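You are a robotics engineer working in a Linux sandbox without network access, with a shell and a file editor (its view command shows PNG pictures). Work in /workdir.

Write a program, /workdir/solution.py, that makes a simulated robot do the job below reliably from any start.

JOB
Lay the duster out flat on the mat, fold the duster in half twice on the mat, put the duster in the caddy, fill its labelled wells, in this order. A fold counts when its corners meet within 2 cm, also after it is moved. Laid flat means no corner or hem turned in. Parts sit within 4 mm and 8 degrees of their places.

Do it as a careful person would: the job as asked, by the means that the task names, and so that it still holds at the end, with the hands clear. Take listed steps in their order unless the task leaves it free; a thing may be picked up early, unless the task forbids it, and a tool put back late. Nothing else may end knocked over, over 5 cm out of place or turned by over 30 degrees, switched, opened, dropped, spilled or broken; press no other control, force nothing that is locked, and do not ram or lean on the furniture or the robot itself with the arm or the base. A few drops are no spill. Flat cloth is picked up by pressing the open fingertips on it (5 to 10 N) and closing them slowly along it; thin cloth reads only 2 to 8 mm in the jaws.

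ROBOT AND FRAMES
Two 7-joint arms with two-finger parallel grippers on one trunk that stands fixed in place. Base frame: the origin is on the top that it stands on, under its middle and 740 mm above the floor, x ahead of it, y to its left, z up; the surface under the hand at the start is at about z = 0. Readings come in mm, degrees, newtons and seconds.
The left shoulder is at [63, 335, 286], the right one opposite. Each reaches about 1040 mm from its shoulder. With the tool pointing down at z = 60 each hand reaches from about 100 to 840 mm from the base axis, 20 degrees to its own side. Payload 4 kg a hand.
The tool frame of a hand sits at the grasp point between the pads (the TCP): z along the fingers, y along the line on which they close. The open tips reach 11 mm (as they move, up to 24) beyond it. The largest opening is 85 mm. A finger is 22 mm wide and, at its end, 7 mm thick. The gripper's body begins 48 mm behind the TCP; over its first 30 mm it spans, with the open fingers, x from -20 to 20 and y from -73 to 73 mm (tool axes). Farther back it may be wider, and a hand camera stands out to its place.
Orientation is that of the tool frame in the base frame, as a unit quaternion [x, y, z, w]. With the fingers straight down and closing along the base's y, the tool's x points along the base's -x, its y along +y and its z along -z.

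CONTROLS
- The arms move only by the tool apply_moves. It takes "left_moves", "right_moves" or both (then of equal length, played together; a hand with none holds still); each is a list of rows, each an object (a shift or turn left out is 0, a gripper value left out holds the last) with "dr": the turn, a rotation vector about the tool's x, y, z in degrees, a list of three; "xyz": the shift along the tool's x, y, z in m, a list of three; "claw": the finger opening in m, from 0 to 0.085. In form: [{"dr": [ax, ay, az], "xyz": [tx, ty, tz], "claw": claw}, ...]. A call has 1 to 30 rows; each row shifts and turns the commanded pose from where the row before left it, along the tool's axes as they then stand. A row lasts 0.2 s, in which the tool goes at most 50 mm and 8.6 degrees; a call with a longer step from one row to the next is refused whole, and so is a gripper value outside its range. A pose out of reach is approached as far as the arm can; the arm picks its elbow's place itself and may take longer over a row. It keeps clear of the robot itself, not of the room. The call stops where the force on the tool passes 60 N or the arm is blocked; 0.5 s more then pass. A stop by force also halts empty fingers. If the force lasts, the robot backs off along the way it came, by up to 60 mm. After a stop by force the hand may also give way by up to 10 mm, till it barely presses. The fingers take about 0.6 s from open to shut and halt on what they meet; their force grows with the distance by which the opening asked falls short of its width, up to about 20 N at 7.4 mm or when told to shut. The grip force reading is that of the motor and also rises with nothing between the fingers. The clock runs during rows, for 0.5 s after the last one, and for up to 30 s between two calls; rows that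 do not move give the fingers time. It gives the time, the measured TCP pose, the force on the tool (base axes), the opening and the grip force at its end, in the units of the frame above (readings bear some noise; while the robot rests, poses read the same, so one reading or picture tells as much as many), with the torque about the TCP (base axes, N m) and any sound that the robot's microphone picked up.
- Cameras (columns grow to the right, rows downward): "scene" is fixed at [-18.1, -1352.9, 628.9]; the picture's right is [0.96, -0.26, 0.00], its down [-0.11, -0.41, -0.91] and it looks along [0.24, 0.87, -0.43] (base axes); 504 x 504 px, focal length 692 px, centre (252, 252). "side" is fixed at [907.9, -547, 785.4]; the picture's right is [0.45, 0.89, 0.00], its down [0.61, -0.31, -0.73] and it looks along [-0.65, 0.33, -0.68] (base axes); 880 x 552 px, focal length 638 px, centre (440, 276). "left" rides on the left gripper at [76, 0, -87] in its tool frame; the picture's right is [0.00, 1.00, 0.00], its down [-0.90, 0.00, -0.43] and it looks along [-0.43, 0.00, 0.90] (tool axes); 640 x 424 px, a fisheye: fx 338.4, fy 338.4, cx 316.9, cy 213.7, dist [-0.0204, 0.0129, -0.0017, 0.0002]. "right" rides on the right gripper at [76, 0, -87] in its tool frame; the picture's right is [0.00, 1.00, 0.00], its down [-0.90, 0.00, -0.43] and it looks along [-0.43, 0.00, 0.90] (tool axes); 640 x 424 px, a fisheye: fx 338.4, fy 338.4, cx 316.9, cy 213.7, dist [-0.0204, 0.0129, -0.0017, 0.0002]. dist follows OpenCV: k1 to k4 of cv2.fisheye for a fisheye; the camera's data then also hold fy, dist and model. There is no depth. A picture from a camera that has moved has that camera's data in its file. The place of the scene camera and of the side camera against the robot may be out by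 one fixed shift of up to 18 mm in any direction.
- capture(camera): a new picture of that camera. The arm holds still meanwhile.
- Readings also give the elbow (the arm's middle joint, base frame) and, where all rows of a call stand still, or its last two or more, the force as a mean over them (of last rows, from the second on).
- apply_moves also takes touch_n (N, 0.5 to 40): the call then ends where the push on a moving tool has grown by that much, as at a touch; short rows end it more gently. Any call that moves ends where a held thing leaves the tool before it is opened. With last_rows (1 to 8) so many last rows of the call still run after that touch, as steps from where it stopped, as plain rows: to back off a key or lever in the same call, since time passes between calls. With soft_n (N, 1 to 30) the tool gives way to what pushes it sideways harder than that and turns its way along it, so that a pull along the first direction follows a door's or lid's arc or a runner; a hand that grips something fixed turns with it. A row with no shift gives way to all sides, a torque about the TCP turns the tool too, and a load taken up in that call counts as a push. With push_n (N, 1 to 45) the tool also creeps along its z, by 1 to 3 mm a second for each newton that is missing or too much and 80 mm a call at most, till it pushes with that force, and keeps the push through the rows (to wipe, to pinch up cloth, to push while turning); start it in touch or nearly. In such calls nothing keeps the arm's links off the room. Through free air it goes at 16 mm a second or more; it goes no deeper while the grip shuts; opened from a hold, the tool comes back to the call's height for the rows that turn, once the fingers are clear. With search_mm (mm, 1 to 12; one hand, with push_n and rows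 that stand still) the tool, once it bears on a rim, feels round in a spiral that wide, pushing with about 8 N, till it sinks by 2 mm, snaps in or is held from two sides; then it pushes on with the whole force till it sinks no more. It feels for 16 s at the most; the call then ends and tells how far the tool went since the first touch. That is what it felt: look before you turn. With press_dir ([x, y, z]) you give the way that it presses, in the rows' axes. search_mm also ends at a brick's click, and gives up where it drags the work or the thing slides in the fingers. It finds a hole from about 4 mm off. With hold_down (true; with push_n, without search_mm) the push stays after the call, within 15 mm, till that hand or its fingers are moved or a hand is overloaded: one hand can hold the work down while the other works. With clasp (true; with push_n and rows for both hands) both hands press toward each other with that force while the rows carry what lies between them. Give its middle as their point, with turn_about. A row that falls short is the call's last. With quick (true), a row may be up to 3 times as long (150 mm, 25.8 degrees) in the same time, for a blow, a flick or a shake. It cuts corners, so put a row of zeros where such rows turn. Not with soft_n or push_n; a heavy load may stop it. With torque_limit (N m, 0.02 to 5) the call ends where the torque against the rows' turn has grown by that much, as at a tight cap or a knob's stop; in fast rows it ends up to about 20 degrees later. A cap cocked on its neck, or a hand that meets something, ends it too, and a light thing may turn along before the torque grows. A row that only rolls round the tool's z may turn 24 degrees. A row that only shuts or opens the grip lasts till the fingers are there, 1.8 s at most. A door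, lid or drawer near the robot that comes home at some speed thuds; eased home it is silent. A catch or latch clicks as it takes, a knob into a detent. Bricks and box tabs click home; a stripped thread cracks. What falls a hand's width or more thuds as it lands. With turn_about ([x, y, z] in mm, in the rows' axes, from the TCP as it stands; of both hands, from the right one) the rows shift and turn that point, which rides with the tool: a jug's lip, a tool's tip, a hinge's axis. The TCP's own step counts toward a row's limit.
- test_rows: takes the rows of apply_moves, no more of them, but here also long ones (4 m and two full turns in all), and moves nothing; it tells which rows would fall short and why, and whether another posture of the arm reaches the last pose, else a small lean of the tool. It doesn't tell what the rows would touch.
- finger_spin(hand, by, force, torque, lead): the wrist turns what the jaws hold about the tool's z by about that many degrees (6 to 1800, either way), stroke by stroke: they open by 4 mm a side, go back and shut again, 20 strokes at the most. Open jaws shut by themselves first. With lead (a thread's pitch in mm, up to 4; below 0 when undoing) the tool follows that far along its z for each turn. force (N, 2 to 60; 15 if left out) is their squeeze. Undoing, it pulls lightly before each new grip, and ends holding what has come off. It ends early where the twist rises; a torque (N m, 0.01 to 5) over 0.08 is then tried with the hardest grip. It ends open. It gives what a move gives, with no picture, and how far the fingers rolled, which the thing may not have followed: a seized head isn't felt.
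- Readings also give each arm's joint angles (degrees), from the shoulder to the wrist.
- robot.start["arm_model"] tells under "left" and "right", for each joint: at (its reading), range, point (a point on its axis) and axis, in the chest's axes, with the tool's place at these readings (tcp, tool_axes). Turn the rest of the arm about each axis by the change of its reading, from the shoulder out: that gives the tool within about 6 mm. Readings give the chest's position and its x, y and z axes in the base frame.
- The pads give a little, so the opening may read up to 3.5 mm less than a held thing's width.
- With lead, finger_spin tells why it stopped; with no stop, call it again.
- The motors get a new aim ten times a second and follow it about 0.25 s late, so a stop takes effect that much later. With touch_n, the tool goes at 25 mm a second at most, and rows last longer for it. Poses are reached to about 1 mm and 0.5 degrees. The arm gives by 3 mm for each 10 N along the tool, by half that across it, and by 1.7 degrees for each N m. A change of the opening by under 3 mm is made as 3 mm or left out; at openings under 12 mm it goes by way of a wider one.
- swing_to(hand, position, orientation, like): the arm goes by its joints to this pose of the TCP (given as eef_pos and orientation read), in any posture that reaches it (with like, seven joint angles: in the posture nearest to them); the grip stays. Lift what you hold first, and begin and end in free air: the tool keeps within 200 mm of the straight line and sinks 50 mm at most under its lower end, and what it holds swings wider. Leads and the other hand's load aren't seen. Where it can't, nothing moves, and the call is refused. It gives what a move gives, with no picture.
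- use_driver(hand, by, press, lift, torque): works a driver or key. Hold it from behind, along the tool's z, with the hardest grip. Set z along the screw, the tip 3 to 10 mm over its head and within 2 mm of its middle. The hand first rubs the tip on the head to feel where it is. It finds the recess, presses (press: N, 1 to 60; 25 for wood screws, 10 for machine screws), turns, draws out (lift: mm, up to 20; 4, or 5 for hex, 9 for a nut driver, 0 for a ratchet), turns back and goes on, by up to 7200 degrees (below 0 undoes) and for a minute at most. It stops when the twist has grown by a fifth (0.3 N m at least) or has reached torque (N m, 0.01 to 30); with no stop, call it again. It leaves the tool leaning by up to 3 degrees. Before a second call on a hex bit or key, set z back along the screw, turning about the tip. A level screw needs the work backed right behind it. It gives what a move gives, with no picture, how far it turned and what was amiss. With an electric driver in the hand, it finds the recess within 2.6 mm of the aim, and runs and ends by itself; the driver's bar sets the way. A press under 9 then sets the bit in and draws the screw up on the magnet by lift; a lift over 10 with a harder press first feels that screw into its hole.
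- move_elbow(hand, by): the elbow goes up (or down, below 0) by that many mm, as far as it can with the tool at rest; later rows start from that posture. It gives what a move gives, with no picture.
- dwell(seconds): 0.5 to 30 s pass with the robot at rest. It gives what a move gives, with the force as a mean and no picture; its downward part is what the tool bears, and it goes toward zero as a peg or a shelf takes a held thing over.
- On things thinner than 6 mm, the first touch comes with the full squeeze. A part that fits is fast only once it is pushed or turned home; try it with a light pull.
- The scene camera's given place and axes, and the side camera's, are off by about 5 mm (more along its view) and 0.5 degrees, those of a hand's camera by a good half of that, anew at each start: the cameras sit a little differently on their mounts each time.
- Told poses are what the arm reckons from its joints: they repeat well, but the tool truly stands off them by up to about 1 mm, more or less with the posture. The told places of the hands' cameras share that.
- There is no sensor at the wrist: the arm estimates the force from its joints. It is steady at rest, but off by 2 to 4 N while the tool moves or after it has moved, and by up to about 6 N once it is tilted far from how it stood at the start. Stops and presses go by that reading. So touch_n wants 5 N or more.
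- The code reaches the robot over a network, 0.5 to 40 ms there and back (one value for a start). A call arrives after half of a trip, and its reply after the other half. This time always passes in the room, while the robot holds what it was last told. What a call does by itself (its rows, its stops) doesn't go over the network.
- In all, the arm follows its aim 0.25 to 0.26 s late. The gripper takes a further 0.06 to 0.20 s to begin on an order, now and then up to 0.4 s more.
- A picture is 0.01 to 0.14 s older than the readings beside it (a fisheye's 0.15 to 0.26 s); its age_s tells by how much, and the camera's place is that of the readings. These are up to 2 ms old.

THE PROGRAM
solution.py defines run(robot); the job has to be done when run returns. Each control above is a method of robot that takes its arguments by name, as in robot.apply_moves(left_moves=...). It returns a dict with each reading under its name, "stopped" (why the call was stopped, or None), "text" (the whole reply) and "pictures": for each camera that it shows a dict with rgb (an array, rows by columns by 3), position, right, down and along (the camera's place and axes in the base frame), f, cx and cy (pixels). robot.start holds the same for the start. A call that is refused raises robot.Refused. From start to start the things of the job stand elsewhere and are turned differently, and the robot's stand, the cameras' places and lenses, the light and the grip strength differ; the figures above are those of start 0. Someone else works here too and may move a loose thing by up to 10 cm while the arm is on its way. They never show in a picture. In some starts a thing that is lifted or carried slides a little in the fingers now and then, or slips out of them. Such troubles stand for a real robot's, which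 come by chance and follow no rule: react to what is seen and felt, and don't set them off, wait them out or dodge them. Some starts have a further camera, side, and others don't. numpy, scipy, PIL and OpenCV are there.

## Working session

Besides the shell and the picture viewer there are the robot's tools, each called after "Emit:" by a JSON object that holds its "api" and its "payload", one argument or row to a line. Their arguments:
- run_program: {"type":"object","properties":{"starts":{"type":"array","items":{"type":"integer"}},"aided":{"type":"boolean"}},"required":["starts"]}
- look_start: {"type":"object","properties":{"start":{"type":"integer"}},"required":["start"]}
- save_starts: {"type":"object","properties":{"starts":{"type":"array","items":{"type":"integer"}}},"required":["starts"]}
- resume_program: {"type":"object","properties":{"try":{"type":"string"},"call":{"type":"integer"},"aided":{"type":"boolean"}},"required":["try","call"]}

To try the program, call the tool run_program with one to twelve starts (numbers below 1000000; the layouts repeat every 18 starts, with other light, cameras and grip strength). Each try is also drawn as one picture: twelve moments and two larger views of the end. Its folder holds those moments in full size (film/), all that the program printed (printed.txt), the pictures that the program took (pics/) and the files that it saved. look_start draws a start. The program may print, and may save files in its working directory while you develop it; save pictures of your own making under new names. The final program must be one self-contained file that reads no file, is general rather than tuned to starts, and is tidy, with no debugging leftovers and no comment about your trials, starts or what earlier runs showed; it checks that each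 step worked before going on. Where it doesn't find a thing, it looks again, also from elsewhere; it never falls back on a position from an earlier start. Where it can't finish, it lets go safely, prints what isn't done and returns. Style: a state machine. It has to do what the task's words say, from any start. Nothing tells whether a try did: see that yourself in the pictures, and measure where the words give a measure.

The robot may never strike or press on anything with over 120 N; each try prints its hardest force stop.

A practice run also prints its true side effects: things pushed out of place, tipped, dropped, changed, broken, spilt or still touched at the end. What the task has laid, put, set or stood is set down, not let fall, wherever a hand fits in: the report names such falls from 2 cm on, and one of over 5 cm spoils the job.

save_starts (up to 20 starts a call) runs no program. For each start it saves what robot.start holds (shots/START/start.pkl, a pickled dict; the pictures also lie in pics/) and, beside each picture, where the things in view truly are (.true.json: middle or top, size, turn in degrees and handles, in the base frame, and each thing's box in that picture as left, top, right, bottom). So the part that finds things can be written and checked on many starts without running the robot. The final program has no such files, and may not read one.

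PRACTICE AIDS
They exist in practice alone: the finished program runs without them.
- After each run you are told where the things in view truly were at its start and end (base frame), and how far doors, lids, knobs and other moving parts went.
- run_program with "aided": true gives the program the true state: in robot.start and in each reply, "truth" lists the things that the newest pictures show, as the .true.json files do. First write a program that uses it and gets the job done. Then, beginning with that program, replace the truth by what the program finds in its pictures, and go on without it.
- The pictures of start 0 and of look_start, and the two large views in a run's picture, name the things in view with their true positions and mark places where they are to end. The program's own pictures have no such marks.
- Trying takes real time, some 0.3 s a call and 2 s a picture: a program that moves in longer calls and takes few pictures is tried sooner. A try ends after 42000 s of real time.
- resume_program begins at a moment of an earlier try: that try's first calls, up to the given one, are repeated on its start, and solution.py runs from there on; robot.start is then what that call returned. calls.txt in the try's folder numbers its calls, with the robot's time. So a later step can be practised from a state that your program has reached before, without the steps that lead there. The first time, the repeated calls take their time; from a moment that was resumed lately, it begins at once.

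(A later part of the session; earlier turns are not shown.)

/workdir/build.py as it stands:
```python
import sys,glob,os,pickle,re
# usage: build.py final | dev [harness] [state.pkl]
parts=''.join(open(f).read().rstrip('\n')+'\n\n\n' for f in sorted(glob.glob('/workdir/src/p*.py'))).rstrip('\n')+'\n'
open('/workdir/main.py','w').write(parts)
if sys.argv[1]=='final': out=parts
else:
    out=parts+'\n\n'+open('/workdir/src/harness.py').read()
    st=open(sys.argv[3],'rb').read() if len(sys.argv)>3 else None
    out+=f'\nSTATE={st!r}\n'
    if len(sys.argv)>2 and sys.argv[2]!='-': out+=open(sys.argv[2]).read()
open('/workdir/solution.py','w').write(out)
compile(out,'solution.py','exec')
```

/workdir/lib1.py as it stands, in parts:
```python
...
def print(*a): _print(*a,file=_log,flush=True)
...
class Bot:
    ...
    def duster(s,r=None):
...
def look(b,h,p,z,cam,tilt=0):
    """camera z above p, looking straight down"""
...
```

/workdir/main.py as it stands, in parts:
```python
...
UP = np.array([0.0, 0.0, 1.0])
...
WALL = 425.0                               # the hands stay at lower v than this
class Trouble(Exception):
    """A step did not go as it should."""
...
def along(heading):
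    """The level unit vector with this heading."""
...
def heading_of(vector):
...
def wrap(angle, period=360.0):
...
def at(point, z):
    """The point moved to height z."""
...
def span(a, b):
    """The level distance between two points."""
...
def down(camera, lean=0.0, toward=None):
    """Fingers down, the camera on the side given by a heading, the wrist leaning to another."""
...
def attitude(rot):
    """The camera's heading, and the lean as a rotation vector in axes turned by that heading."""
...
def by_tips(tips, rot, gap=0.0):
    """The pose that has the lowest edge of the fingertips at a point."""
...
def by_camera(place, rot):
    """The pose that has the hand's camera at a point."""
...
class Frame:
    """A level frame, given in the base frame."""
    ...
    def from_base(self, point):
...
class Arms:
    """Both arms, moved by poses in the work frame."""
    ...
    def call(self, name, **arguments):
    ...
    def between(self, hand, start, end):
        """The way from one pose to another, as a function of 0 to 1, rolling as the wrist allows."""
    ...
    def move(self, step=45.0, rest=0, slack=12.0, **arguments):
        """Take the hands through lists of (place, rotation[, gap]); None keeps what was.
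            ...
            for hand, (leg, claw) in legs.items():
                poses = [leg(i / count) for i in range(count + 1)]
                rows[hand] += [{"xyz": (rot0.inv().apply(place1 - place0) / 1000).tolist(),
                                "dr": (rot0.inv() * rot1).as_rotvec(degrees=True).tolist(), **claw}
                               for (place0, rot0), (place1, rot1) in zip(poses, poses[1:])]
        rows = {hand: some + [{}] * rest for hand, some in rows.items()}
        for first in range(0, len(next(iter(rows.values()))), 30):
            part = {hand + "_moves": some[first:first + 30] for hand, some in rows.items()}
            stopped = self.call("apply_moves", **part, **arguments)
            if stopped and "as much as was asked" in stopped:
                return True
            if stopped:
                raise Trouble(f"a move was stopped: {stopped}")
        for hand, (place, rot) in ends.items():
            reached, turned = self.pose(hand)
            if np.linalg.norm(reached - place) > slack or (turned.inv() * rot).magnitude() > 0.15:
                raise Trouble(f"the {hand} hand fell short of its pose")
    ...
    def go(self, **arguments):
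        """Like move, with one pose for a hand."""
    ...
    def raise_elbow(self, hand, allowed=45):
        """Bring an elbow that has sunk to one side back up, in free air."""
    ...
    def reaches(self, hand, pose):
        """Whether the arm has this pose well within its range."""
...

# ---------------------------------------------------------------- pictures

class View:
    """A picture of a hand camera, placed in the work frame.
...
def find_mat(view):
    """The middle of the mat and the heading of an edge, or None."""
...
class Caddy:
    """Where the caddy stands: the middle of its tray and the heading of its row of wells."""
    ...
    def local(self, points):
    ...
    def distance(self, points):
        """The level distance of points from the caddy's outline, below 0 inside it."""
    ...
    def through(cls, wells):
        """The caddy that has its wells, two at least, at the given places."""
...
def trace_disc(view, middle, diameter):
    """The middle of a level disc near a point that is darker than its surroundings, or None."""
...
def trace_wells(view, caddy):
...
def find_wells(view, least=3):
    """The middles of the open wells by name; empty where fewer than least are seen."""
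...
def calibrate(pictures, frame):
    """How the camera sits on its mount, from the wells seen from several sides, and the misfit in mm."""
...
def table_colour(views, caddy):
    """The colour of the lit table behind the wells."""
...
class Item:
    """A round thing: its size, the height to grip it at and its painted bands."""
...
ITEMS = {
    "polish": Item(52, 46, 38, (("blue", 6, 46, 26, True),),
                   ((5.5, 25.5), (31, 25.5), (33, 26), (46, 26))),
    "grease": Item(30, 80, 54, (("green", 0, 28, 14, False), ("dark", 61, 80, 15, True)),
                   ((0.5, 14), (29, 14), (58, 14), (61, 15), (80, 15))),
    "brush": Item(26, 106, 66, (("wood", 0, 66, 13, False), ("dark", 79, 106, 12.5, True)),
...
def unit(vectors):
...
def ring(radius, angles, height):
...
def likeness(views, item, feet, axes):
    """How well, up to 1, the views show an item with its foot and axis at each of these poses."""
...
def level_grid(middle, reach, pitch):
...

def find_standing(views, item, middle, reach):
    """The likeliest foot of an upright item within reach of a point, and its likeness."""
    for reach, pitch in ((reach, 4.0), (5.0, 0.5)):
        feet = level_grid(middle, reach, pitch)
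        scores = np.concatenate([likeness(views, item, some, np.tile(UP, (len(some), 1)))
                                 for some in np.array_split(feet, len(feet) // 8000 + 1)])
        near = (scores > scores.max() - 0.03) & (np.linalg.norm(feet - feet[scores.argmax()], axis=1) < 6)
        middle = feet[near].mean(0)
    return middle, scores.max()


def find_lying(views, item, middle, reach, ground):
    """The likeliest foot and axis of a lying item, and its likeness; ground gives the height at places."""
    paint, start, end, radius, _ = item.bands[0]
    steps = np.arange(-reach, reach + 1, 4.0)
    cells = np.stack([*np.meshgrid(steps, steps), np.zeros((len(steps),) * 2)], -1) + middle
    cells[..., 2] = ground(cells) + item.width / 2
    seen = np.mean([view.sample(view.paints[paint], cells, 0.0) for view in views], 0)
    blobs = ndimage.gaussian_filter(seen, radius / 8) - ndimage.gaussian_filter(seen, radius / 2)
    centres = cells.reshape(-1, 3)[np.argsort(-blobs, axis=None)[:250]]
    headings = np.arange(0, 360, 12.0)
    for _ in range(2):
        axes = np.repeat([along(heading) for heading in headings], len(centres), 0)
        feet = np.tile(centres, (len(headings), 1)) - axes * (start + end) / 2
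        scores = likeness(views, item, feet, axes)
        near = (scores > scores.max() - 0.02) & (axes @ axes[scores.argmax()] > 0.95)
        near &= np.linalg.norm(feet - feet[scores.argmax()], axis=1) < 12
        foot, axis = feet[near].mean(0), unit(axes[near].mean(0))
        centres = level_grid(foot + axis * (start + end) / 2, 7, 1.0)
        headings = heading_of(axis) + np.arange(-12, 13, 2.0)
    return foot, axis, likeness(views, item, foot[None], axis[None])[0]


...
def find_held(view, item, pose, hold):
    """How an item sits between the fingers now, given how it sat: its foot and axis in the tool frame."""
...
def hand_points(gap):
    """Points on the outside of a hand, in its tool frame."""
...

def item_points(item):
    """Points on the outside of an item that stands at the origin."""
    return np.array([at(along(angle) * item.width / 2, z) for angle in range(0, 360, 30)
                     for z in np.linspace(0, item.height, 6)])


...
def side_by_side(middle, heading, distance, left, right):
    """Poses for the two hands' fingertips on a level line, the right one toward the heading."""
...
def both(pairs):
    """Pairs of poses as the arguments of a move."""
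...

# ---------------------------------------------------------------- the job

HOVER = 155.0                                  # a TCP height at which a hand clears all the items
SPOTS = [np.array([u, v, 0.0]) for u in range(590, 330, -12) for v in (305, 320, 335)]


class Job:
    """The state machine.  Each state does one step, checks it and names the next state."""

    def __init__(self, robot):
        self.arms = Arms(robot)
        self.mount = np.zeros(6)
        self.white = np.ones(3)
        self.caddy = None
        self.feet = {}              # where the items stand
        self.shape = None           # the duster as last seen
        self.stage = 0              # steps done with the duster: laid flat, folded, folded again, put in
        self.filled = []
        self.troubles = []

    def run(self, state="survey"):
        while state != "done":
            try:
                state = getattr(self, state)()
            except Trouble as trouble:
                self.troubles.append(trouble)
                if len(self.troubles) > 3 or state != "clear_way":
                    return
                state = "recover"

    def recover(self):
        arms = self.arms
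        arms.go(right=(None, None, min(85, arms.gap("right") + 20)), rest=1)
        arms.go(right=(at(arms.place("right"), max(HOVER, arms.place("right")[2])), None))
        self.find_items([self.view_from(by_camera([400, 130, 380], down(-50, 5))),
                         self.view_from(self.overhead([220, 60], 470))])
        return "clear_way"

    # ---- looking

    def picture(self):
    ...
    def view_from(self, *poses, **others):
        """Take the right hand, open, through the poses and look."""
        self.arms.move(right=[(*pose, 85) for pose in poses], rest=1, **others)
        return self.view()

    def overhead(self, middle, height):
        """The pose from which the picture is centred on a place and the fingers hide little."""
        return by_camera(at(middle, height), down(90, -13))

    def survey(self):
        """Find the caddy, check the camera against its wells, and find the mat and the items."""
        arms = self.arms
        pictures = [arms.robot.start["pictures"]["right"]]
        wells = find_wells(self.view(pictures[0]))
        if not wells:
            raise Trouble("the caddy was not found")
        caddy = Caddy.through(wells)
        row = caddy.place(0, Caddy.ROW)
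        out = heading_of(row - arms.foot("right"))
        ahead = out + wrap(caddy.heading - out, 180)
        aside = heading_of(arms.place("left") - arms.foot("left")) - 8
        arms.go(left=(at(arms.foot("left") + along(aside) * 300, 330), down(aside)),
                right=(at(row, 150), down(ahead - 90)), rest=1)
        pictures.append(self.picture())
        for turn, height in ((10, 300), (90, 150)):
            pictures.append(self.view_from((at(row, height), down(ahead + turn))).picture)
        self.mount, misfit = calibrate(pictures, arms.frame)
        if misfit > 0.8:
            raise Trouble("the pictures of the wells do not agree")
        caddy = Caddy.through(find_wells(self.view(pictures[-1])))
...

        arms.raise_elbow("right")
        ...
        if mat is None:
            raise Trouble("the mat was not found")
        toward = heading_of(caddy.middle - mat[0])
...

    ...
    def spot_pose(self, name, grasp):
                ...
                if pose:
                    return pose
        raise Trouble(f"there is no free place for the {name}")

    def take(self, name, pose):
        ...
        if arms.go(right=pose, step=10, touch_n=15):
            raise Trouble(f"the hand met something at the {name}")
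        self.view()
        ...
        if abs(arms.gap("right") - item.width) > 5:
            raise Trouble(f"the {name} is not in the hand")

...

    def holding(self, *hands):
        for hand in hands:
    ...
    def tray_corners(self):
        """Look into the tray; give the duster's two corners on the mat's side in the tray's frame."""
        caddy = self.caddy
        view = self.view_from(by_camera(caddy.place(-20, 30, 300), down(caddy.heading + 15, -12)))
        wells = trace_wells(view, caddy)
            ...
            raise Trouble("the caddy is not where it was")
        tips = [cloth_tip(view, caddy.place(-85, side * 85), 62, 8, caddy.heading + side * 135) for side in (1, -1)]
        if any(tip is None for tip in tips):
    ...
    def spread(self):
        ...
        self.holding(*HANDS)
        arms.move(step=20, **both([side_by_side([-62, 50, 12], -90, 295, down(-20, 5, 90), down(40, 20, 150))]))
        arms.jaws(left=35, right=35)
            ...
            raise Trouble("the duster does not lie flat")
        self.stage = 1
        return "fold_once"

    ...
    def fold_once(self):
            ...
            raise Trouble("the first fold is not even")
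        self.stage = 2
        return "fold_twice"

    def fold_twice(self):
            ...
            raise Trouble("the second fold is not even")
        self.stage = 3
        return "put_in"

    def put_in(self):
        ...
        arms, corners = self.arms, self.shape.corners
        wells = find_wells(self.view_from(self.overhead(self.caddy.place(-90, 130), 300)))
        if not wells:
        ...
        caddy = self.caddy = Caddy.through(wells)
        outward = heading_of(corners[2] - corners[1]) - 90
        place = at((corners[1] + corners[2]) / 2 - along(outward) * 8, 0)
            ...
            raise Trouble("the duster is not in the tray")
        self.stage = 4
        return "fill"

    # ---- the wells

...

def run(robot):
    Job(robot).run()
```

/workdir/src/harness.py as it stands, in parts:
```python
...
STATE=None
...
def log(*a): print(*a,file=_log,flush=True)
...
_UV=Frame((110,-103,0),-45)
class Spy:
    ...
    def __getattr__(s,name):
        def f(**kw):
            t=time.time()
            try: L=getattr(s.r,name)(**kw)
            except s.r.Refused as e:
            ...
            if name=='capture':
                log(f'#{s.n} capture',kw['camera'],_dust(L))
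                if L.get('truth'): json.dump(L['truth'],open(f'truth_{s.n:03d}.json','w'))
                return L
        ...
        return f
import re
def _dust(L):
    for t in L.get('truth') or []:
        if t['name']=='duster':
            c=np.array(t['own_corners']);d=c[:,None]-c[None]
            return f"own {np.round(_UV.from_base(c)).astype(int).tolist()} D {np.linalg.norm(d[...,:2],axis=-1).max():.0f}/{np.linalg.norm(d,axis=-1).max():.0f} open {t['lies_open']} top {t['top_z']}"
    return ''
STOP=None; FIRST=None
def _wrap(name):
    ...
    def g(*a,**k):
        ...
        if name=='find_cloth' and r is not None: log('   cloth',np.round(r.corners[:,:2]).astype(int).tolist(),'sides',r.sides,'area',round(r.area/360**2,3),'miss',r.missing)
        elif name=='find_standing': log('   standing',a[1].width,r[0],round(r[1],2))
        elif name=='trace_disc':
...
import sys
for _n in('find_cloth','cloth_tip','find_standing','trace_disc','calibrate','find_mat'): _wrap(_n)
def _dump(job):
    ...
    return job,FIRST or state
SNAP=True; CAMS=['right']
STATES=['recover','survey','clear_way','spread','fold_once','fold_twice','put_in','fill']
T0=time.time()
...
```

```bash
cd /workdir && cp src/p5_job.py keep/p5_old.py && python - <<'E'
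p='src/p3_items.py'; s=open(p).read()
s=s.replace('Item(52, 46, 38,','Item(52, 46, 46,')
old=s[s.index("def find_standing"):s.index("def find_lying")]
s=s.replace(old,'''def find_standing(views, item, middle, reach, ground):
    """The likeliest foot and axis of an upright item, and its likeness; ground gives the height at places."""
    for reach, pitch in ((reach, 4.0), (5.0, 0.5)):
        feet = level_grid(middle, reach, pitch)
        feet[:, 2] = ground(feet)
        scores = np.concatenate([likeness(views, item, some, np.tile(UP, (len(some), 1)))
                                 for some in np.array_split(feet, len(feet) // 8000 + 1)])
        near = (scores > scores.max() - 0.03) & (np.linalg.norm(feet - feet[scores.argmax()], axis=1) < 6)
        middle = feet[near].mean(0)
    return middle, UP, scores.max()


''')
s=s.replace('''"""The likeliest foot and axis of a lying item, and its likeness; ground gives the height at places."""''','''"""The same for an item that lies on its side."""''')
old=s[s.index("def item_points"):]
s=s.replace(old,'''def item_points(item, foot, axis):
    """Points on the outside of an item."""
    turn = Rotation.align_vectors([axis], [UP])[0]
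    return foot + turn.apply([mark for z in np.linspace(0, item.height, 6)
                              for mark in ring(item.width / 2, range(0, 360, 30), z)])


def room(points, posts, caddy, heap):
    """The least distance of points from upright posts (foot, radius, height), the caddy and the wall.

    heap is how high the duster rises in the caddy's tray.
    """
    def outside(level, above):
        return np.where((level > 0) & (above > 0), np.hypot(level, above), np.maximum(level, above)).min()

    heights = points[:, 2]
    gaps = [outside(np.linalg.norm((points - foot)[:, :2], axis=1) - radius, heights - height)
            for foot, radius, height in posts]
    in_tray = np.abs(caddy.local(points)[:, :2]).max(1) - Caddy.TRAY
    rim = np.maximum(caddy.distance(points), -in_tray)
    return min(*gaps, outside(rim, heights - Caddy.TOP), outside(in_tray, heights - heap),
               WALL - points[:, 1].max())
''')
open(p,'w').write(s)
E
cat > src/p5_job.py <<'E'
# ---------------------------------------------------------------- looking round

HOVER = 155.0                                  # a TCP height at which a hand clears all the items
HEAPED, FLAT, HALVED, QUARTERED, STOWED = range(5)


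class Bench:
    """What is known of the things on the bench, and the ways to look at them."""

    def __init__(self, robot):
        self.arms = Arms(robot)
        self.mount = np.zeros(6)
        self.white = np.ones(3)
        self.caddy = None
        self.places = {}            # each item's foot and axis
        self.filled = []            # the items that stand in their wells
        self.stage = HEAPED         # how far the duster has got
        self.shape = None           # the duster as last seen

    def view(self, picture=None):
        picture = picture or self.arms.robot.capture(camera="right")["pictures"]["right"]
        return View(picture, self.arms.frame, self.mount, self.white)

    def view_from(self, *poses, **others):
        """Take the right hand, open, through the poses and look."""
        self.arms.move(right=[(*pose, 85) for pose in poses], rest=1, slack=40, **others)
        self.arms.raise_elbow("right")
        return self.view()

    def overhead(self, middle, height):
        """The pose from which the picture is centred on a place and the fingers hide little."""
        return by_camera(at(middle, height), down(90, -13))

    def ground(self, points):
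        """The height of what a thing rests on at these places."""
        in_tray = np.abs(self.caddy.local(points)[..., :2]).max(-1) < Caddy.TRAY
        return np.where(in_tray, self.heap() - 8, np.where(self.caddy.distance(points) < 0, Caddy.TOP, 0.0))

    def heap(self):
        return {HEAPED: 56.0, STOWED: 22.0}.get(self.stage, 12.0)

    def first_look(self):
        """Find the caddy, learn from its wells how the camera sits, and give the pictures taken."""
        arms = self.arms
        aside = heading_of(arms.place("left") - arms.foot("left")) - 8
        parked = at(arms.foot("left") + along(aside) * 300, 330), down(aside)
        view, out = self.view(), heading_of(arms.place("right") - arms.foot("right"))
        for turn, reach in ((0, 560), (30, 500), (-25, 500), (15, 400)):
            if find_wells(view):
                break
            view = self.view_from((at(arms.foot("right") + along(out + turn) * reach, 300), down(out + turn)),
                                  left=[parked])
        wells = find_wells(view)
        if not wells:
            raise Trouble("the caddy was not found")
        caddy = Caddy.through(wells)
        row = caddy.place(0, Caddy.ROW)
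        out = heading_of(row - arms.foot("right"))
        ahead = out + wrap(caddy.heading - out, 180)
        pictures = [view.picture]
        for turn, height in ((-90, 150), (10, 300), (90, 150)):
            arms.go(right=(at(row, height), down(ahead + turn)), left=parked, rest=1)
            pictures.append(self.view().picture)
        self.mount, misfit = calibrate(pictures, arms.frame)
        wells = find_wells(self.view(pictures[-1]))
        if misfit > 0.8 or not wells:
            raise Trouble("the pictures of the wells do not agree")
        self.white = table_colour([self.view(picture) for picture in pictures[1:]], Caddy.through(wells))
        return pictures

    def find_frame(self, wells_picture):
        """Find the mat and work in its frame from now on; give the picture that showed it."""
        arms = self.arms
        caddy = Caddy.through(find_wells(self.view(wells_picture)))
        toward = heading_of(caddy.middle)
        for ahead, left, height in ((270, 60, 470), (230, 110, 520), (330, 20, 520)):
            lookout = along(toward) * ahead + along(toward + 90) * left
            view = self.view_from(by_camera(at(lookout, height), down(toward + 90, -13)))
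            mat = find_mat(view)
            if mat:
                toward = heading_of(caddy.middle - mat[0])
                arms.frame = Frame(mat[0], toward + wrap(mat[1] - toward, 90))
                self.caddy = Caddy.through(find_wells(self.view(wells_picture)))
                return view.picture
        raise Trouble("the mat was not found")

    def check_caddy(self, view):
        """Make sure from a view, or from others, where the caddy stands; True if it has not moved."""
        empty = [name for name in Caddy.WELLS if name not in self.filled]

        def in_place(view):
            wells = trace_wells(view, self.caddy)
            return sum(span(wells[name], self.caddy.well(name)) < 5 for name in empty if name in wells)

        for side in (None, 0, 70, -70):
            if side is not None:
                view = self.view_from(self.overhead(self.caddy.place(side - 30, 130), 320))
            wells = {name: place for name, place in find_wells(view, 2).items() if name in empty}
            found = Caddy.through(wells) if len(wells) > 1 else None
            if in_place(view) >= min(2, len(empty)):
                self.caddy = found if len(wells) > 2 else self.caddy
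                return True
            if found and abs(wrap(found.heading - self.caddy.heading)) < 45:
                for name in self.filled:
                    self.places[name] = at(found.well(name), Caddy.FLOOR), UP
                self.caddy = found
                return False
        raise Trouble("the caddy was not found")

    def find_items(self, views):
        """Find the items that are not in their wells, from more sides where the views leave doubt."""
        lookouts = [by_camera([470, 0, 340], down(10, 8)), by_camera([420, 150, 360], down(-60, 5)),
                    self.overhead([220, 60], 470), by_camera([560, 200, 330], down(20, 0)),
                    by_camera([330, -60, 330], down(70, 0))]
        missing = [name for name in ITEMS if name not in self.filled]
        for lookout in lookouts:
            views.append(self.view_from(lookout))
            for name in list(missing) if len(views) > 2 else ():
                standing, lying = (find(views[-3:], ITEMS[name], np.array([330.0, 80, 0]), 360, self.ground)
                                   for find in (find_standing, find_lying))
                stands = standing[2] > (0.55 if name == "polish" else 0.85) * lying[2]
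                foot, axis, score = standing if stands else lying
                if score > 0.33:
                    self.places[name] = foot, axis
                    missing.remove(name)
            if not missing:
                return
        raise Trouble(f"the {missing[0]} was not found")


# ---------------------------------------------------------------- moving the items

SPOTS = [np.array([u, v, 0.0]) for u in range(590, 220, -24) for v in range(-70, 330, 24)]


def in_the_way(foot):
    """Whether a thing at this place would hinder the work with the duster."""
    return foot[0] < 335 or foot[1] < 250


def upright_pose(hold, foot, camera):
    """The hand's pose in which an item, held so, stands on a place."""
    rot = down(camera, math.degrees(math.atan2(-hold[1][0], -hold[1][2])))
    return foot - rot.apply(hold[0]), rot


class Porter(Bench):
    """Takes the items with the right hand, carries them and stands them down.

    A hold is an item's foot and axis in the tool frame.
    """

    def posts(self, but):
        """The things that the hand has to keep clear of, as upright posts."""
        posts = [(self.arms.foot("right"), 55, 340), (self.arms.frame.from_base([0, 0, 0]), 80, 900)]
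        for name, (foot, axis) in self.places.items():
            item = ITEMS[name]
            if name != but and axis[2] > 0.7:
                posts.append((foot, item.width / 2, foot[2] + item.height + 2))
            elif name != but:
                posts += [(foot + axis * item.height * share, item.width / 2 + 4, foot[2] + item.width / 2)
                          for share in (0.1, 0.37, 0.63, 0.9)]
        return posts

    def room_at(self, pose, name, gap, hold=None):
        """How much room the right hand has at a pose, with the item in it if a hold is given."""
        hand = pose[0] + pose[1].apply(hand_points(round(gap)))
        load = [pose[0] + pose[1].apply(item_points(ITEMS[name], *hold))] if hold else []
        return min(room(np.vstack([hand, *load]), self.posts(name), self.caddy, self.heap()), hand[:, 2].min() + 14)

    def can_be_at(self, pose, name, least):
        """Whether the open hand has this much room at a pose, and gets there from above."""
        return (self.room_at(pose, name, ITEMS[name].width + 20) > least
                and all(self.arms.reaches("right", (place, pose[1])) for place in (pose[0], at(pose[0], HOVER))))

    def grasps(self, name, for_well):
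        """The ways to take an item, as (cost, pose)."""
        item, (foot, axis) = ITEMS[name], self.places[name]
        out = heading_of(foot - self.arms.foot("right"))
        if axis[2] > 0.7:
            best = self.caddy.heading + 20 if for_well else out
            return [(0.12 * lean + 0.02 * abs(wrap(out + turn - best)),
                     (foot + UP * item.grip, down(out + turn, lean)))
                    for lean in ((0,) if for_well else (0, 10, 20, 28, 36)) for turn in range(-135, 136, 15)]
        choices = []
        for lean, side in itertools.product(range(-24, 45, 8), (0, 180)):
            rot = down(heading_of(axis) + side, lean, heading_of(axis))
            middle = foot + axis * item.height * 0.5
            lowest = by_tips(at(middle, foot[2] - item.width / 2 + 4), rot, item.width)[0][2]
            back = max(0.0, (lowest - middle[2]) / -rot.apply(UP)[2])
            choices.append((0.2 * abs(lean - 28) + side / 30, (middle - rot.apply(UP) * back, rot)))
        return choices

    def grasp_pose(self, name, least, for_well=False):
        gap = ITEMS[name].width + 20
        choices = [(cost - min(self.room_at(pose, name, gap), 16), pose) for cost, pose in self.grasps(name, for_well)]
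        return next((pose for _, pose in sorted(choices, key=lambda choice: choice[0])
                     if self.can_be_at(pose, name, least)), None)

    def free_spots(self, name):
        """Places where an item can stand, the best first."""
        others = self.posts(name)
        here = self.arms.place("right")
        free = [spot for spot in SPOTS if self.caddy.distance(spot) > 62
                and all(span(spot, foot) > radius + 52 for foot, radius, _ in others)]
        if self.stage == STOWED:
            return sorted(free, key=lambda spot: span(spot, here))
        return sorted(free, key=lambda spot: span(spot, here) + 2000 if in_the_way(spot) else spot[1] - spot[0])

    def spot_pose(self, name, hold):
        """A pose in which the held item stands on a free place, or failing that lies there easy to take."""
        arms = self.arms
        start = arms.pose("right")
        camera = attitude(start[1])[0]
        turns = sorted(range(-180, 180, 15), key=abs)
        spots = self.free_spots(name)
        standing = (upright_pose(hold, spot, camera + turn) for spot in spots for turn in turns)
        headings = (heading_of(spots[0] - arms.foot("right")) + side for side in (100, -100, 130, -130))
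        yaws = [Rotation.from_euler("z", heading - heading_of(start[1].apply(hold[1])), degrees=True)
                for heading in headings]
        lying = ((at(spot, ITEMS[name].width / 2) - (yaw * start[1]).apply(hold[0] + hold[1] * 50), yaw * start[1])
                 for spot in spots if spot[1] < 280 for yaw in yaws)
        for pose in itertools.chain(standing, lying):
            if self.can_be_at(pose, name, 8) and self.room_at(pose, name, ITEMS[name].width, hold) > 12:
                way = arms.between("right", start, pose)
                if all(arms.reaches("right", way(share)) for share in (0.3, 0.55, 0.8)):
                    return pose
        raise Trouble(f"there is no free place for the {name}")

    def sight(self, name, grasp):
        """Look at an item from above the pose to take it in; True if it is where it was thought to be."""
        item, (foot, axis) = ITEMS[name], self.places[name]
        above = at(grasp[0], HOVER + foot[2]), grasp[1]
        aside = above[0] + at(grasp[1].apply([50, 0, 0]), 0), grasp[1]
        roomy = self.room_at(aside, name, 85) > 10 and self.arms.reaches("right", aside)
        find = find_standing if axis[2] > 0.7 else find_lying
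        middle = foot + axis * item.height / 2
        *place, score = find([self.view_from(aside if roomy else above)], item, middle, 110, self.ground)
        if score < 0.22:
            raise Trouble(f"the {name} is not where it was")
        self.places[name] = tuple(place)
        return span(place[0], foot) < 9 and place[1] @ axis > 0.98

    def take(self, name, pose):
        """Lower the hand round an item, grip it and give the hold."""
        arms, item = self.arms, ITEMS[name]
        arms.move(right=[(at(pose[0], HOVER + self.places[name][0][2]), pose[1], item.width + 20)])
        if arms.go(right=pose, step=10, touch_n=15):
            raise Trouble(f"the hand met something at the {name}")
        arms.go(right=pose)
        arms.go(right=(None, None, 0), rest=1)
        foot, axis = self.places[name]
        place, rot = arms.pose("right")
        flat = np.array([1, 0, 1])
        hold = rot.inv().apply(foot - place) * flat, unit(rot.inv().apply(axis) * flat)
        return self.check_hold(name, hold)[0]

    def check_hold(self, name, hold):
        """Look how the item sits in the fingers; give the hold, whether it is as it was, and the view."""
        if abs(self.arms.gap("right") - ITEMS[name].width) > 5:
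            raise Trouble(f"the {name} is not in the hand")
        view = self.view()
        seen = find_held(view, ITEMS[name], self.arms.pose("right"), hold)
        same = np.linalg.norm(seen[0] - hold[0]) < 4 and seen[1] @ hold[1] > math.cos(math.radians(4))
        return hold if same else seen, same, view

    def carry(self, name, hold, end):
        """Carry the held item to a little above a pose, as low as the things on the way allow."""
        arms, item = self.arms, ITEMS[name]
        start = arms.pose("right")
        base = max(start[0][2], end[0][2]) + 18
        bends = [np.array([u, v, 0.0]) for u in (230, 290, 360, 450) for v in (0, 120, 220, 290)]

        def length(bend):
            return span(start[0], bend) + span(bend, end[0])

        for lift, bend in itertools.product((0, 24, 60, 110), [None, *sorted(bends, key=length)[:9]]):
            way = [(at(place, base + lift), rot) for place, rot in (start, end)]
            if bend is not None:
                turned = arms.between("right", *way)(span(start[0], bend) / length(bend))[1]
                way.insert(1, (at(bend, base + lift), turned))
            least = min(10, *(self.room_at(pose, name, item.width, hold) - 1 for pose in (way[0], way[-1])))
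            if all(self.room_at(arms.between("right", *leg)(share), name, item.width, hold) > least
                   for leg in zip(way, way[1:]) for share in np.linspace(0, 1, 14)):
                break
        arms.move(right=[*way, (end[0] + UP * 18, end[1])], step=22, rest=1)

    def let_go(self, name):
        arms = self.arms
        arms.go(right=(None, None, ITEMS[name].width + 18), rest=1)
        arms.go(right=(at(arms.place("right"), HOVER), None), step=30)

    def stand_down(self, name, hold):
        """Stand the held item on a free place."""
        arms = self.arms
        pose = self.spot_pose(name, hold)
        self.carry(name, hold, pose)
        spot, upright = pose[0] + pose[1].apply(hold[0]), pose[1].apply(hold[1])[2] > 0.7
        for _ in range(3):
            hold, same, _ = self.check_hold(name, hold)
            if same or not upright:
                break
            pose = upright_pose(hold, spot, attitude(pose[1])[0])
            arms.move(right=[(arms.place("right") + UP * 8, None), (pose[0] + UP * 12, pose[1])], step=15, rest=1)
        arms.go(right=(pose[0] - UP, pose[1]), step=5, touch_n=12)
        place, rot = arms.pose("right")
        self.places[name] = place + rot.apply(hold[0]), UP if upright else rot.apply(hold[1])
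        self.let_go(name)

    def insert(self, name, hold):
        """Stand the held item in its well; False if it has slid in the fingers on the way."""
        arms, caddy, item = self.arms, self.caddy, ITEMS[name]
        beside = at(caddy.well(name) + along(caddy.heading + 90) * (50 + item.width / 2), 0)
        self.carry(name, hold, upright_pose(hold, beside, caddy.heading))
        hold, same, view = self.check_hold(name, hold)
        well = trace_disc(view, caddy.well(name), Caddy.WELLS[name][1])
        if not same or well is None:
            self.stand_down(name, hold)
            return False
        place, rot = upright_pose(hold, well, caddy.heading)
        arms.move(right=[(at(arms.place("right"), place[2] + 14), rot), (place + UP * 14, rot)], step=15, rest=1)
        hold, same, _ = self.check_hold(name, hold)
        if not same:
            self.stand_down(name, hold)
            return False
        for height in (7, 4):
            arms.go(right=(place + UP * height, rot))
        seated = place[2] - Caddy.TOP + Caddy.FLOOR
        for _ in range(2):
            arms.go(right=(at(place, seated - 2), rot), step=4, touch_n=8)
            if arms.place("right")[2] > seated + 8:
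                arms.call("apply_moves", right_moves=[{}] * 3, push_n=9, search_mm=5)
            if arms.place("right")[2] < seated + 8:
                self.places[name] = at(well, Caddy.FLOOR), UP
                self.let_go(name)
                return True
            arms.go(right=(place + UP * 5, rot))
        self.stand_down(name, self.check_hold(name, hold)[0])
        return False
E
python - <<'E'
s=open('/workdir/keep/p5_old.py').read()
cloth=s[s.index("    def holding(self"):s.index("    # ---- the wells")]
cloth=cloth.replace('self.stage = 1\n        return "fold_once"','self.stage = FLAT').replace('self.stage = 2\n        return "fold_twice"','self.stage = HALVED').replace('self.stage = 3\n        return "put_in"','self.stage = QUARTERED').replace('self.stage = 4\n        return "fill"','self.stage = STOWED')
for k in('FLAT','HALVED','QUARTERED','STOWED'): cloth=cloth.replace(f'self.stage = {k}\n',f'self.stage = {k}\n        return "choose"\n')
old=cloth[cloth.index("        caddy = self.caddy\n        view = self.view_from(by_camera(caddy.place(-20"):cloth.index("        tips = [cloth_tip")]
cloth=cloth.replace(old,'''        for _ in range(2):
            view = self.view_from(by_camera(self.caddy.place(-20, 30, 300), down(self.caddy.heading + 15, -12)))
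            if self.check_caddy(view):
                break
        caddy = self.caddy
''')
old=cloth[cloth.index("        wells = find_wells(self.view_from(self.overhead(self.caddy.place(-90"):cloth.index("        outward = heading_of(corners[2] - corners[1]) - 90")]
cloth=cloth.replace(old,'''        self.check_caddy(self.view_from(self.overhead(self.caddy.place(-90, 130), 300)))
        caddy = self.caddy
''')
cloth=cloth.replace("side_by_side([-62, 50, 12], -90, 295, down(-20, 5, 90), down(40, 20, 150))","side_by_side([-62, 50, 12], -90, 295, down(-20, 5, 90), down(END_CAM, 20, END_TO))")
open('/workdir/src/p6_states.py','w').write('''# ---------------------------------------------------------------- the job

END_CAM, END_TO = 40, 150
MOST_STEPS = 150
MOST_TROUBLES = 14


class Job(Porter):
    """The state machine.  Each state does one step, checks it and names the next state."""

    def run(self, state="survey"):
        troubles = 0
        for _ in range(MOST_STEPS):
            try:
                state = getattr(self, state)()
            except Trouble as trouble:
                print(f"{state}: {trouble}")
                troubles += 1
                state = "recover"
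            if state == "done" or troubles > MOST_TROUBLES:
                break

    def survey(self):
        """Find the caddy, the mat and the items."""
        pictures = self.first_look()
        pictures.append(self.find_frame(pictures[-1]))
        self.arms.raise_elbow("left", 20)
        self.find_items([self.view(pictures[2]), self.view(pictures[-1])])
        return "choose"

    def choose(self):
        """Name the step that is due."""
        if self.to_park():
            return "park"
        if len(self.filled) == len(ITEMS):
            return "done"
        return ("spread", "fold_once", "fold_twice", "put_in", "fill")[self.stage]

    def recover(self):
        """Put down what the hands hold, take them up, and look where everything is."""
        arms = self.arms
        if self.stage != STOWED and not self.to_park():
            return "done"
        if 8 < arms.gap("right") and arms.now["right_grip_force"] > 8:
            arms.go(right=(at(arms.place("right"), 20), None), step=5, touch_n=10)
        arms.go(right=(None, None, min(85, arms.gap("right") + 20)), rest=1)
        arms.go(right=(at(arms.place("right"), max(HOVER + 30, arms.place("right")[2])), None), slack=60)
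        views = [self.view_from(by_camera([420, 150, 360], down(-60, 5))), self.view_from(self.overhead([220, 60], 470))]
        self.check_caddy(views[1])
        self.find_items(views)
        return "choose"

    # ---- the items

    def to_park(self):
        """The items that have to be stood somewhere else first."""
        return [name for name, (foot, axis) in self.places.items() if name not in self.filled
                and (axis[2] < 0.7 or foot[2] > 8 or in_the_way(foot) and self.stage != STOWED)]

    def park(self):
        """Stand one item that has fallen, or is in the duster's way, on a free place."""
        waiting = sorted(self.to_park(), key=lambda name: -self.places[name][0][1])
        for least, name in itertools.product((12, 1), waiting):
            grasp = self.grasp_pose(name, least)
            if grasp:
                if self.sight(name, grasp):
                    self.stand_down(name, self.take(name, self.grasp_pose(name, least) or grasp))
                return "choose"
        raise Trouble(f"the {waiting[0]} cannot be reached")

    def fill(self):
        """Stand the next item in its well."""
        name = next(name for name in Caddy.WELLS if name not in self.filled)
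        grasp = self.grasp_pose(name, 3, for_well=True)
        for_well = grasp is not None
        grasp = grasp or self.grasp_pose(name, 1)
        if grasp is None:
            raise Trouble(f"the {name} cannot be reached")
        if self.sight(name, grasp):
            hold = self.take(name, self.grasp_pose(name, 1, for_well) or grasp)
            if not for_well:
                self.stand_down(name, hold)
            elif self.insert(name, hold):
                self.filled.append(name)
        return "choose"

    # ---- the duster

'''+cloth+'''
def run(robot):
    Job(robot).run()
''')
p='/workdir/src/harness.py'; s=open(p).read()
s=s.replace("elif name=='find_standing': log('   standing',a[1].width,r[0],round(r[1],2))","elif name in('find_standing','find_lying'): log('  ',name[5:],a[1].width,r[0],round(heading_of(r[1])),round(r[2],2))\n        elif name=='find_held': log('   held',a[1].width,r[0],'was',a[3][0],'tilt',round(math.degrees(math.atan2(r[1][0],-r[1][2])-math.atan2(a[3][1][0],-a[3][1][2])),1))")
s=s.replace("'find_standing','trace_disc'","'find_standing','find_lying','find_held','trace_disc'")
s=s.replace("STATES=['recover','survey','clear_way',","STATES=['recover','survey','park','finish','smooth','respread','check',")
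s=s.replace("            t=time.time()\n","            if time.time()-T0>LIMIT or s.n>900: raise SystemError('harness limit')\n")
s=s.replace("SNAP=True;","SNAP=False; LIMIT=1500;")
s=s.replace("log(f'#{s.n} capture',kw['camera'],_dust(L))","log(f'#{s.n} capture',kw['camera'],_dust(L)); _items(L,s)")
s=s.replace("import re\n","""import re
def _items(L,s):
    seen=s.__dict__.setdefault('_i',{})
    for t in L.get('truth') or []:
        if any(k in t['name'] for k in('oil','polish','grease','brush')) or t['name']=='caddy' and 'centre' in t:
            now=(_UV.from_base(t['centre']),t.get('tilt',0)); was=seen.get(t['name'])
            if was is None or np.abs(was[0]-now[0]).max()>2 or abs(was[1]-now[1])>2: log('      true',t['name'],now[0],'tilt',now[1]); seen[t['name']]=now
""",1)
s=s.replace("if L.get('truth'): json.dump","if False: json.dump")
open(p,'w').write(s)
E
python build.py dev && python -m pyflakes main.py 2>/dev/null; grep -n "def be_\|E = \|^STOP" solution.py | head -3
```

```text
828:PAGE = {
1502:STOP=None; FIRST=None
```

```bash
cd /workdir && ls -t e*.py | head -40 | tr '\n' ' '; echo; grep -l "330" e*.py | tr '\n' ' '; echo; f=$(grep -l -- "-62" e*.py | xargs ls -t | head -3); for x in $f; do echo "## $x"; grep -n -B12 -A6 -- "-62" $x | cut -c1-210 | head -50; done
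```

```text
e60.py e59.py e58.py e57.py e56.py e55.py e54.py e53.py e52.py e51.py e50.py e49.py e48.py e47.py e46.py e45.py e44.py e43.py e42.py e41.py e40.py e39.py e38.py e37.py e36.py e35.py e34.py e33.py e32.py e31.py e30.py e29.py e28.py e27.py e26.py e25.py e24.py e23.py e22.py e21.py 
e1.py e25.py e26.py e27.py e29.py e30.py e31.py e42.py e45.py e46.py e47.py e51.py 
## e49.py
21-    assert b.last['right_finger_gap']>.8
22-    b.go(left=(pl+Z*100,None),right=(pr+Z*100,None),step=25)
23-    def W(*ws):
24-        o={'left':[],'right':[]}
25-        for m,S,RL,RR in ws:
26-            l,r=pair(m,-90,S);o['left'].append((l,RL));o['right'].append((r,RR))
27-        return o
28-    b.path(**W(([370,-60,230],220,ori(0,-22),ori(-30,10,0)),([345,20,360],270,ori(0,-26),ori(-10,0)),([325,75,420],295,ori(-10,28,175),ori(10,5,90))),step=30,pad=5);b.duster()
29-    b.cap('scene','side')
30-    b.path(**W(([325,75,365],295,ori(-10,26,175),ori(10,5,90)),([270,75,320],295,ori(-10,22,175),ori(15,12,100)),([90,70,170],295,ori(-15,10,180),ori(25,25,100))),step=25);b.duster()
31-    b.cap('side')
32-    RL=ori(-20,5,90);RR=ori(20,20,150)
33:    b.go(left=(tcp([-62,197,12],RL),RL),right=(tcp([-62,-98,12],RR),RR),step=20);b.duster()
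34-    b.go(left=(None,None,35),right=(None,None,35),pad=1)
35-    b.go(left=(b.pose('left')[0]+[10,10,120],None,60),right=(b.pose('right')[0]+[10,-5,120],None,60))
36-    b.go(right=([100,0,300],ori(45,10)))
37-    top(b)
```

```bash
cd /workdir && sed -n 1,21p e49.py | cut -c1-220; grep -n "def ori" -A6 lib1.py; grep -l "ori(20,20,150)" runs/0[4-7]*/solution.py | head -3; grep -h -A2 "ap r\|right " $(dirname $(grep -l "ori(20,20,150)" runs/0[4-7]*/solution.py | head -1))/log.txt | grep -v allow | cut -c1-170 | head -40
```

```text
def run(robot):
    b=Bot(robot)
    c=b.duster(robot.start)
    t=[t for t in robot.start['truth'] if t['name']=='caddy' and 'top' in t][0]
    m=U(t['top']);a=(t['yaw']+45+45)%90-45
    n=hv(a);e=hv(a+90)
    def tr(p): return np.array([(p-m)@n,(p-m)@e])
    p=np.array([360,175,32.]);R=ori(58,35)
    b.swing('right',p+Z*130,R);b.go(right=(None,None,78))
    b.go(right=(p,R));b.go(right=(None,None,0),pad=3)
    q=np.array([320,340,32.]);R2=ori(70,35)
    b.path(right=[(p+Z*60,R),(q+Z*60,R2),(q,R2)][:1]);R2=ori(-20,35)
    b.path(right=[(p+Z*60+[-80,0,0],R2),([250,340,92],R2),([250,340,32],R2)]);b.go(right=(None,None,78),pad=2)
    b.path(right=[([250,300,200],R2)])
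    pl=m+n*(-112+17)+e*(tr(c[3])[1]-15); pr=m+n*(tr(c[0])[0]+18)+e*(-112+27)
    RL=ori(a,-22); RR=ori(a-30,10,a)
    b.swing('right',pr+Z*200,RR)
    b.pinch('right',pr,RR,op=24,hover=60)
    b.swing('left',pl+[-80,30,200],RL)
    b.pinch('left',pl,RL,op=26,hover=60)
    assert b.last['right_finger_gap']>.8
14:def ori(cam,lean=0.,toward=None):
15-    toward=cam if toward is None else toward
16-    return Rot.from_rotvec(hv(toward+90)*math.radians(lean))*Rot.from_euler('z',cam+180,degrees=True)*Rot.from_quat([0,1,0,0])
17-def ext(g): return 11+math.sqrt(57.5**2-(g/2-5.5)**2)-44
18-def tcp(tip,R,g=0):
19-    a=R.apply(Z); return np.array(tip,float)-a*ext(g)+Z*11*abs(R.apply([1,0,0])[2])
20-class Kin:
--
167:def ori2(cam,lean,roll,out): return Rot.from_rotvec(hv(out+90)*math.radians(roll))*ori(cam,lean)
168-
169-def spread(c):
170-    c=np.array(c,float);d=c[:,None]-c[None];return int(round(np.linalg.norm(d[...,:2],axis=-1).max())),int(round(np.linalg.norm(d,axis=-1).max()))
171-def gather(b,hs,op,mid=17,rise=3,push=6):
172-    rows=[{}]*3+[{'claw':g/1000} for g in np.linspace(op,mid,int((op-mid)/6)+1)[1:]]
173-    kw={'press_dir':b.pose(hs[0])[1].inv().apply(-Z).tolist()} if len(hs)==1 else {}
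runs/059_start4/solution.py
swing right [ 12.7  51.8   0.1  62.8   0.1 100.4   0.4] 0.0
t=87.3 rt=2 r [359.9 175.1 162. ] F=[-0.5, -0.5, 0.8] gap=57.7 g=0.0 J=[ 12  52  -2  63   1 100  -1] elb=[309  78 547] 
t=88.4 rt=1 r [360.1 175.1 161.9] F=[-0.3, -0.2, 0.9] gap=78.4 g=0.2 J=[ 12  52  -2  63   1 100   0] elb=[311  78 546] 
--
swing right [-42.5  11.8  -0.1 115.2  -2.6  62.8 -42.2] 0.0
t=104.0 rt=1 r [ 409.3 -169.3  204.6] F=[0.6, -1.3, -0.3] gap=78.7 g=0.1 J=[-40  12   4 115  -3  63 -41] elb=[ 210 -193  698] 
t=105.7 rt=1 r [ 412.  -169.6   89. ] F=[-0.1, 0.5, 0.7] gap=24.1 g=0.0 J=[-42  26   1 124  -4  40 -40] elb=[ 306 -190  665] 
```

```bash
cd /workdir && cat > x1.py <<'E'
def run(robot):
    robot=Spy(robot); state,n,(d,fr,model)=pickle.loads(STATE); robot.start.update(model)
    arms=Arms(robot); arms.frame.__dict__=fr
    real=arms.call
    def test(name,**kw):
        L=robot.r.test_rows(**{k:v for k,v in kw.items() if k.endswith('_moves')}); log('   ',L['text'][:260].replace('\n',' ')); return None
    for u,cam,lean,to in [(-62,40,20,150),(-62,20,20,150),(-62,30,20,170),(-62,40,12,180),(-62,30,20,190),(-62,20,10,170),(-62,30,10,200),(-62,30,5,150),(-62,40,25,200),(-62,30,15,80)]:
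        log(u,cam,lean,to); arms.call=test
        try: arms.move(step=20,slack=999,**both([side_by_side([u,50,12],-90,295,down(-20,5,90),down(cam,lean,to))]))
        except Trouble: pass
    robot.capture(camera='scene')
E
python build.py dev x1.py runs/076_start4/state_055_spread.pkl; python mont.py /tmp/m.png 2 800 runs/076_start4/pics/085_side.png runs/076_start4/film/11*.png
```

```text
(no output)
```

Emit:
{"api": "resume_program", "payload": {
  "try": "076_start4",
  "call": 65,
  "aided": true
}}

```text
start 4: the program ran to its end; ended at 126 s after 11 calls; force stops 0; side effects: duster is still touched; picture: runs/078_start4/film.png
truly, at the start (base frame, mm): duster middle [393.0, -526.0, 17.0], its own corners [[247.0, -512.0, 12.0], [364.0, -676.0, 5.0], [498.0, -587.0, 5.0], [402.0, -381.0, 5.0]], 34% lying open; mat top [110.0, -103.0, 2.0], turned 45.0 degrees; caddy top [391.0, -525.0, 4.0], turned 34.0 degrees; caddy middle [423.0, -503.0, 13.0], turned -56.0 degrees; tool oil dropper middle [174.0, -436.0, 54.0], turned -32.0 degrees; polish tin middle [396.0, -254.0, 23.0], turned 71.0 degrees; grease stick middle [266.0, -404.0, 40.0], turned 110.0 degrees; round brush middle [287.0, -322.0, 53.0], turned -50.0 degrees; deep twenty-four socket middle [585.0, -682.0, 33.0], turned -57.0 degrees; spark plug socket middle [641.0, -623.0, 32.0], turned -66.0 degrees; short thirty-two socket middle [524.0, -744.0, 19.0], turned 151.0 degrees; tall socket extension middle [639.0, -740.0, 63.0], turned -75.0 degrees; deep eighteen socket middle [576.0, -797.0, 33.0], turned 165.0 degrees; drive adaptor middle [705.0, -565.0, 20.0], turned -58.0 degrees; deep twenty-seven socket middle [699.0, -679.0, 33.0], turned -60.0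 degrees; short twenty-four socket middle [756.0, -619.0, 19.0], turned 175.0 degrees
truly, at the end (base frame, mm): duster middle [283.0, -181.0, 46.0], its own corners [[87.0, -216.0, 152.0], [249.0, -413.0, 1.0], [509.0, -168.0, 1.0], [328.0, -8.0, 135.0]], 72% lying open; mat top [110.0, -103.0, 2.0], turned 45.0 degrees; caddy top [393.0, -522.0, 4.0], turned 34.0 degrees; caddy middle [425.0, -500.0, 13.0], turned -56.0 degrees; tool oil dropper middle [588.0, -153.0, 54.0], turned -64.0 degrees; polish tin middle [741.0, -303.0, 23.0], turned 58.0 degrees; grease stick middle [638.0, -201.0, 40.0], turned -126.0 degrees; round brush middle [690.0, -253.0, 53.0], turned -82.0 degrees
```

```bash
cd /workdir && cut -c1-250 runs/078_start4/log.txt
```

```text
-62 40 20 150
    right hand would fall short: row 10, 11 (row 10: the arm would meet the robot's body; short by 4.0 mm and 0.0 degrees; no clear posture reaches the last pose from here; it does with the tool turned by [15.0, -1.0, 2.0] degrees about the base axes
-62 20 20 150
    right hand would fall short: row 11 (row 11: the arm would meet the robot's body; short by 19.0 mm and 2.0 degrees; no clear posture reaches the last pose from here; it does with the tool turned by [13.0, -6.0, 3.0] degrees about the base axes)
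-62 30 20 170
    right hand would fall short: row 10, 11 (row 10: the arm would meet the robot's body; short by 13.0 mm and 2.0 degrees; no clear posture reaches the last pose from here; it does with the tool turned by [14.0, -3.0, 4.0] degrees about the base axe
-62 40 12 180
    every row is in reach
-62 30 20 190
    every row is in reach
-62 20 10 170
    every row is in reach
-62 30 10 200
    every row is in reach
-62 30 5 150
    every row is in reach
-62 40 25 200
    every row is in reach
-62 30 15 80
    every row is in reach
#1 capture scene own [[64, -96, 152], [317, -121, 1], [328, 236, 1], [87, 221, 135]] D 425/451 open 0.72 top 157.0
      true caddy [503.5 -58.   13. ] tilt 0
      true tool oil dropper [373.4 302.6  54. ] tilt 0
      true polish tin [587.6 304.8  23. ] tilt 0
      true grease stick [442.6 304.1  40. ] tilt 0
      true round brush [516.2 304.1  53. ] tilt 0
```

View /tmp/m.png

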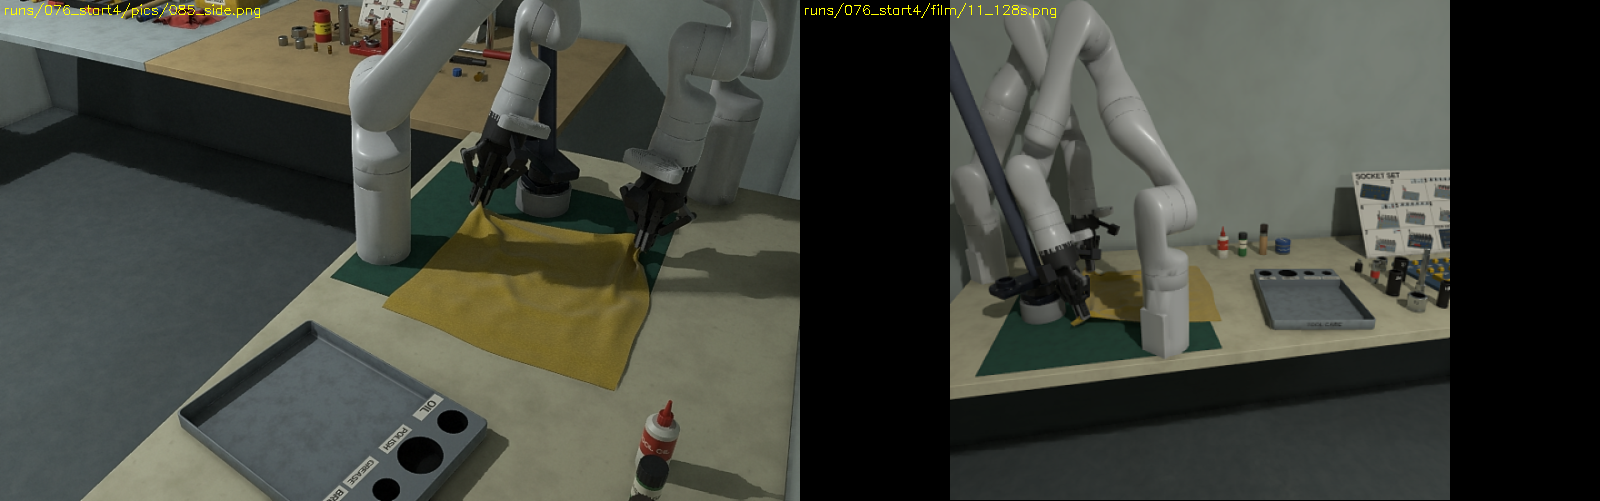

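```bash
cd /workdir && sed -i 's/down(END_CAM, 20, END_TO)/down(30, 15, 85)/; /^END_CAM/d' src/p6_states.py && python build.py dev
```

```text
(no output)
```

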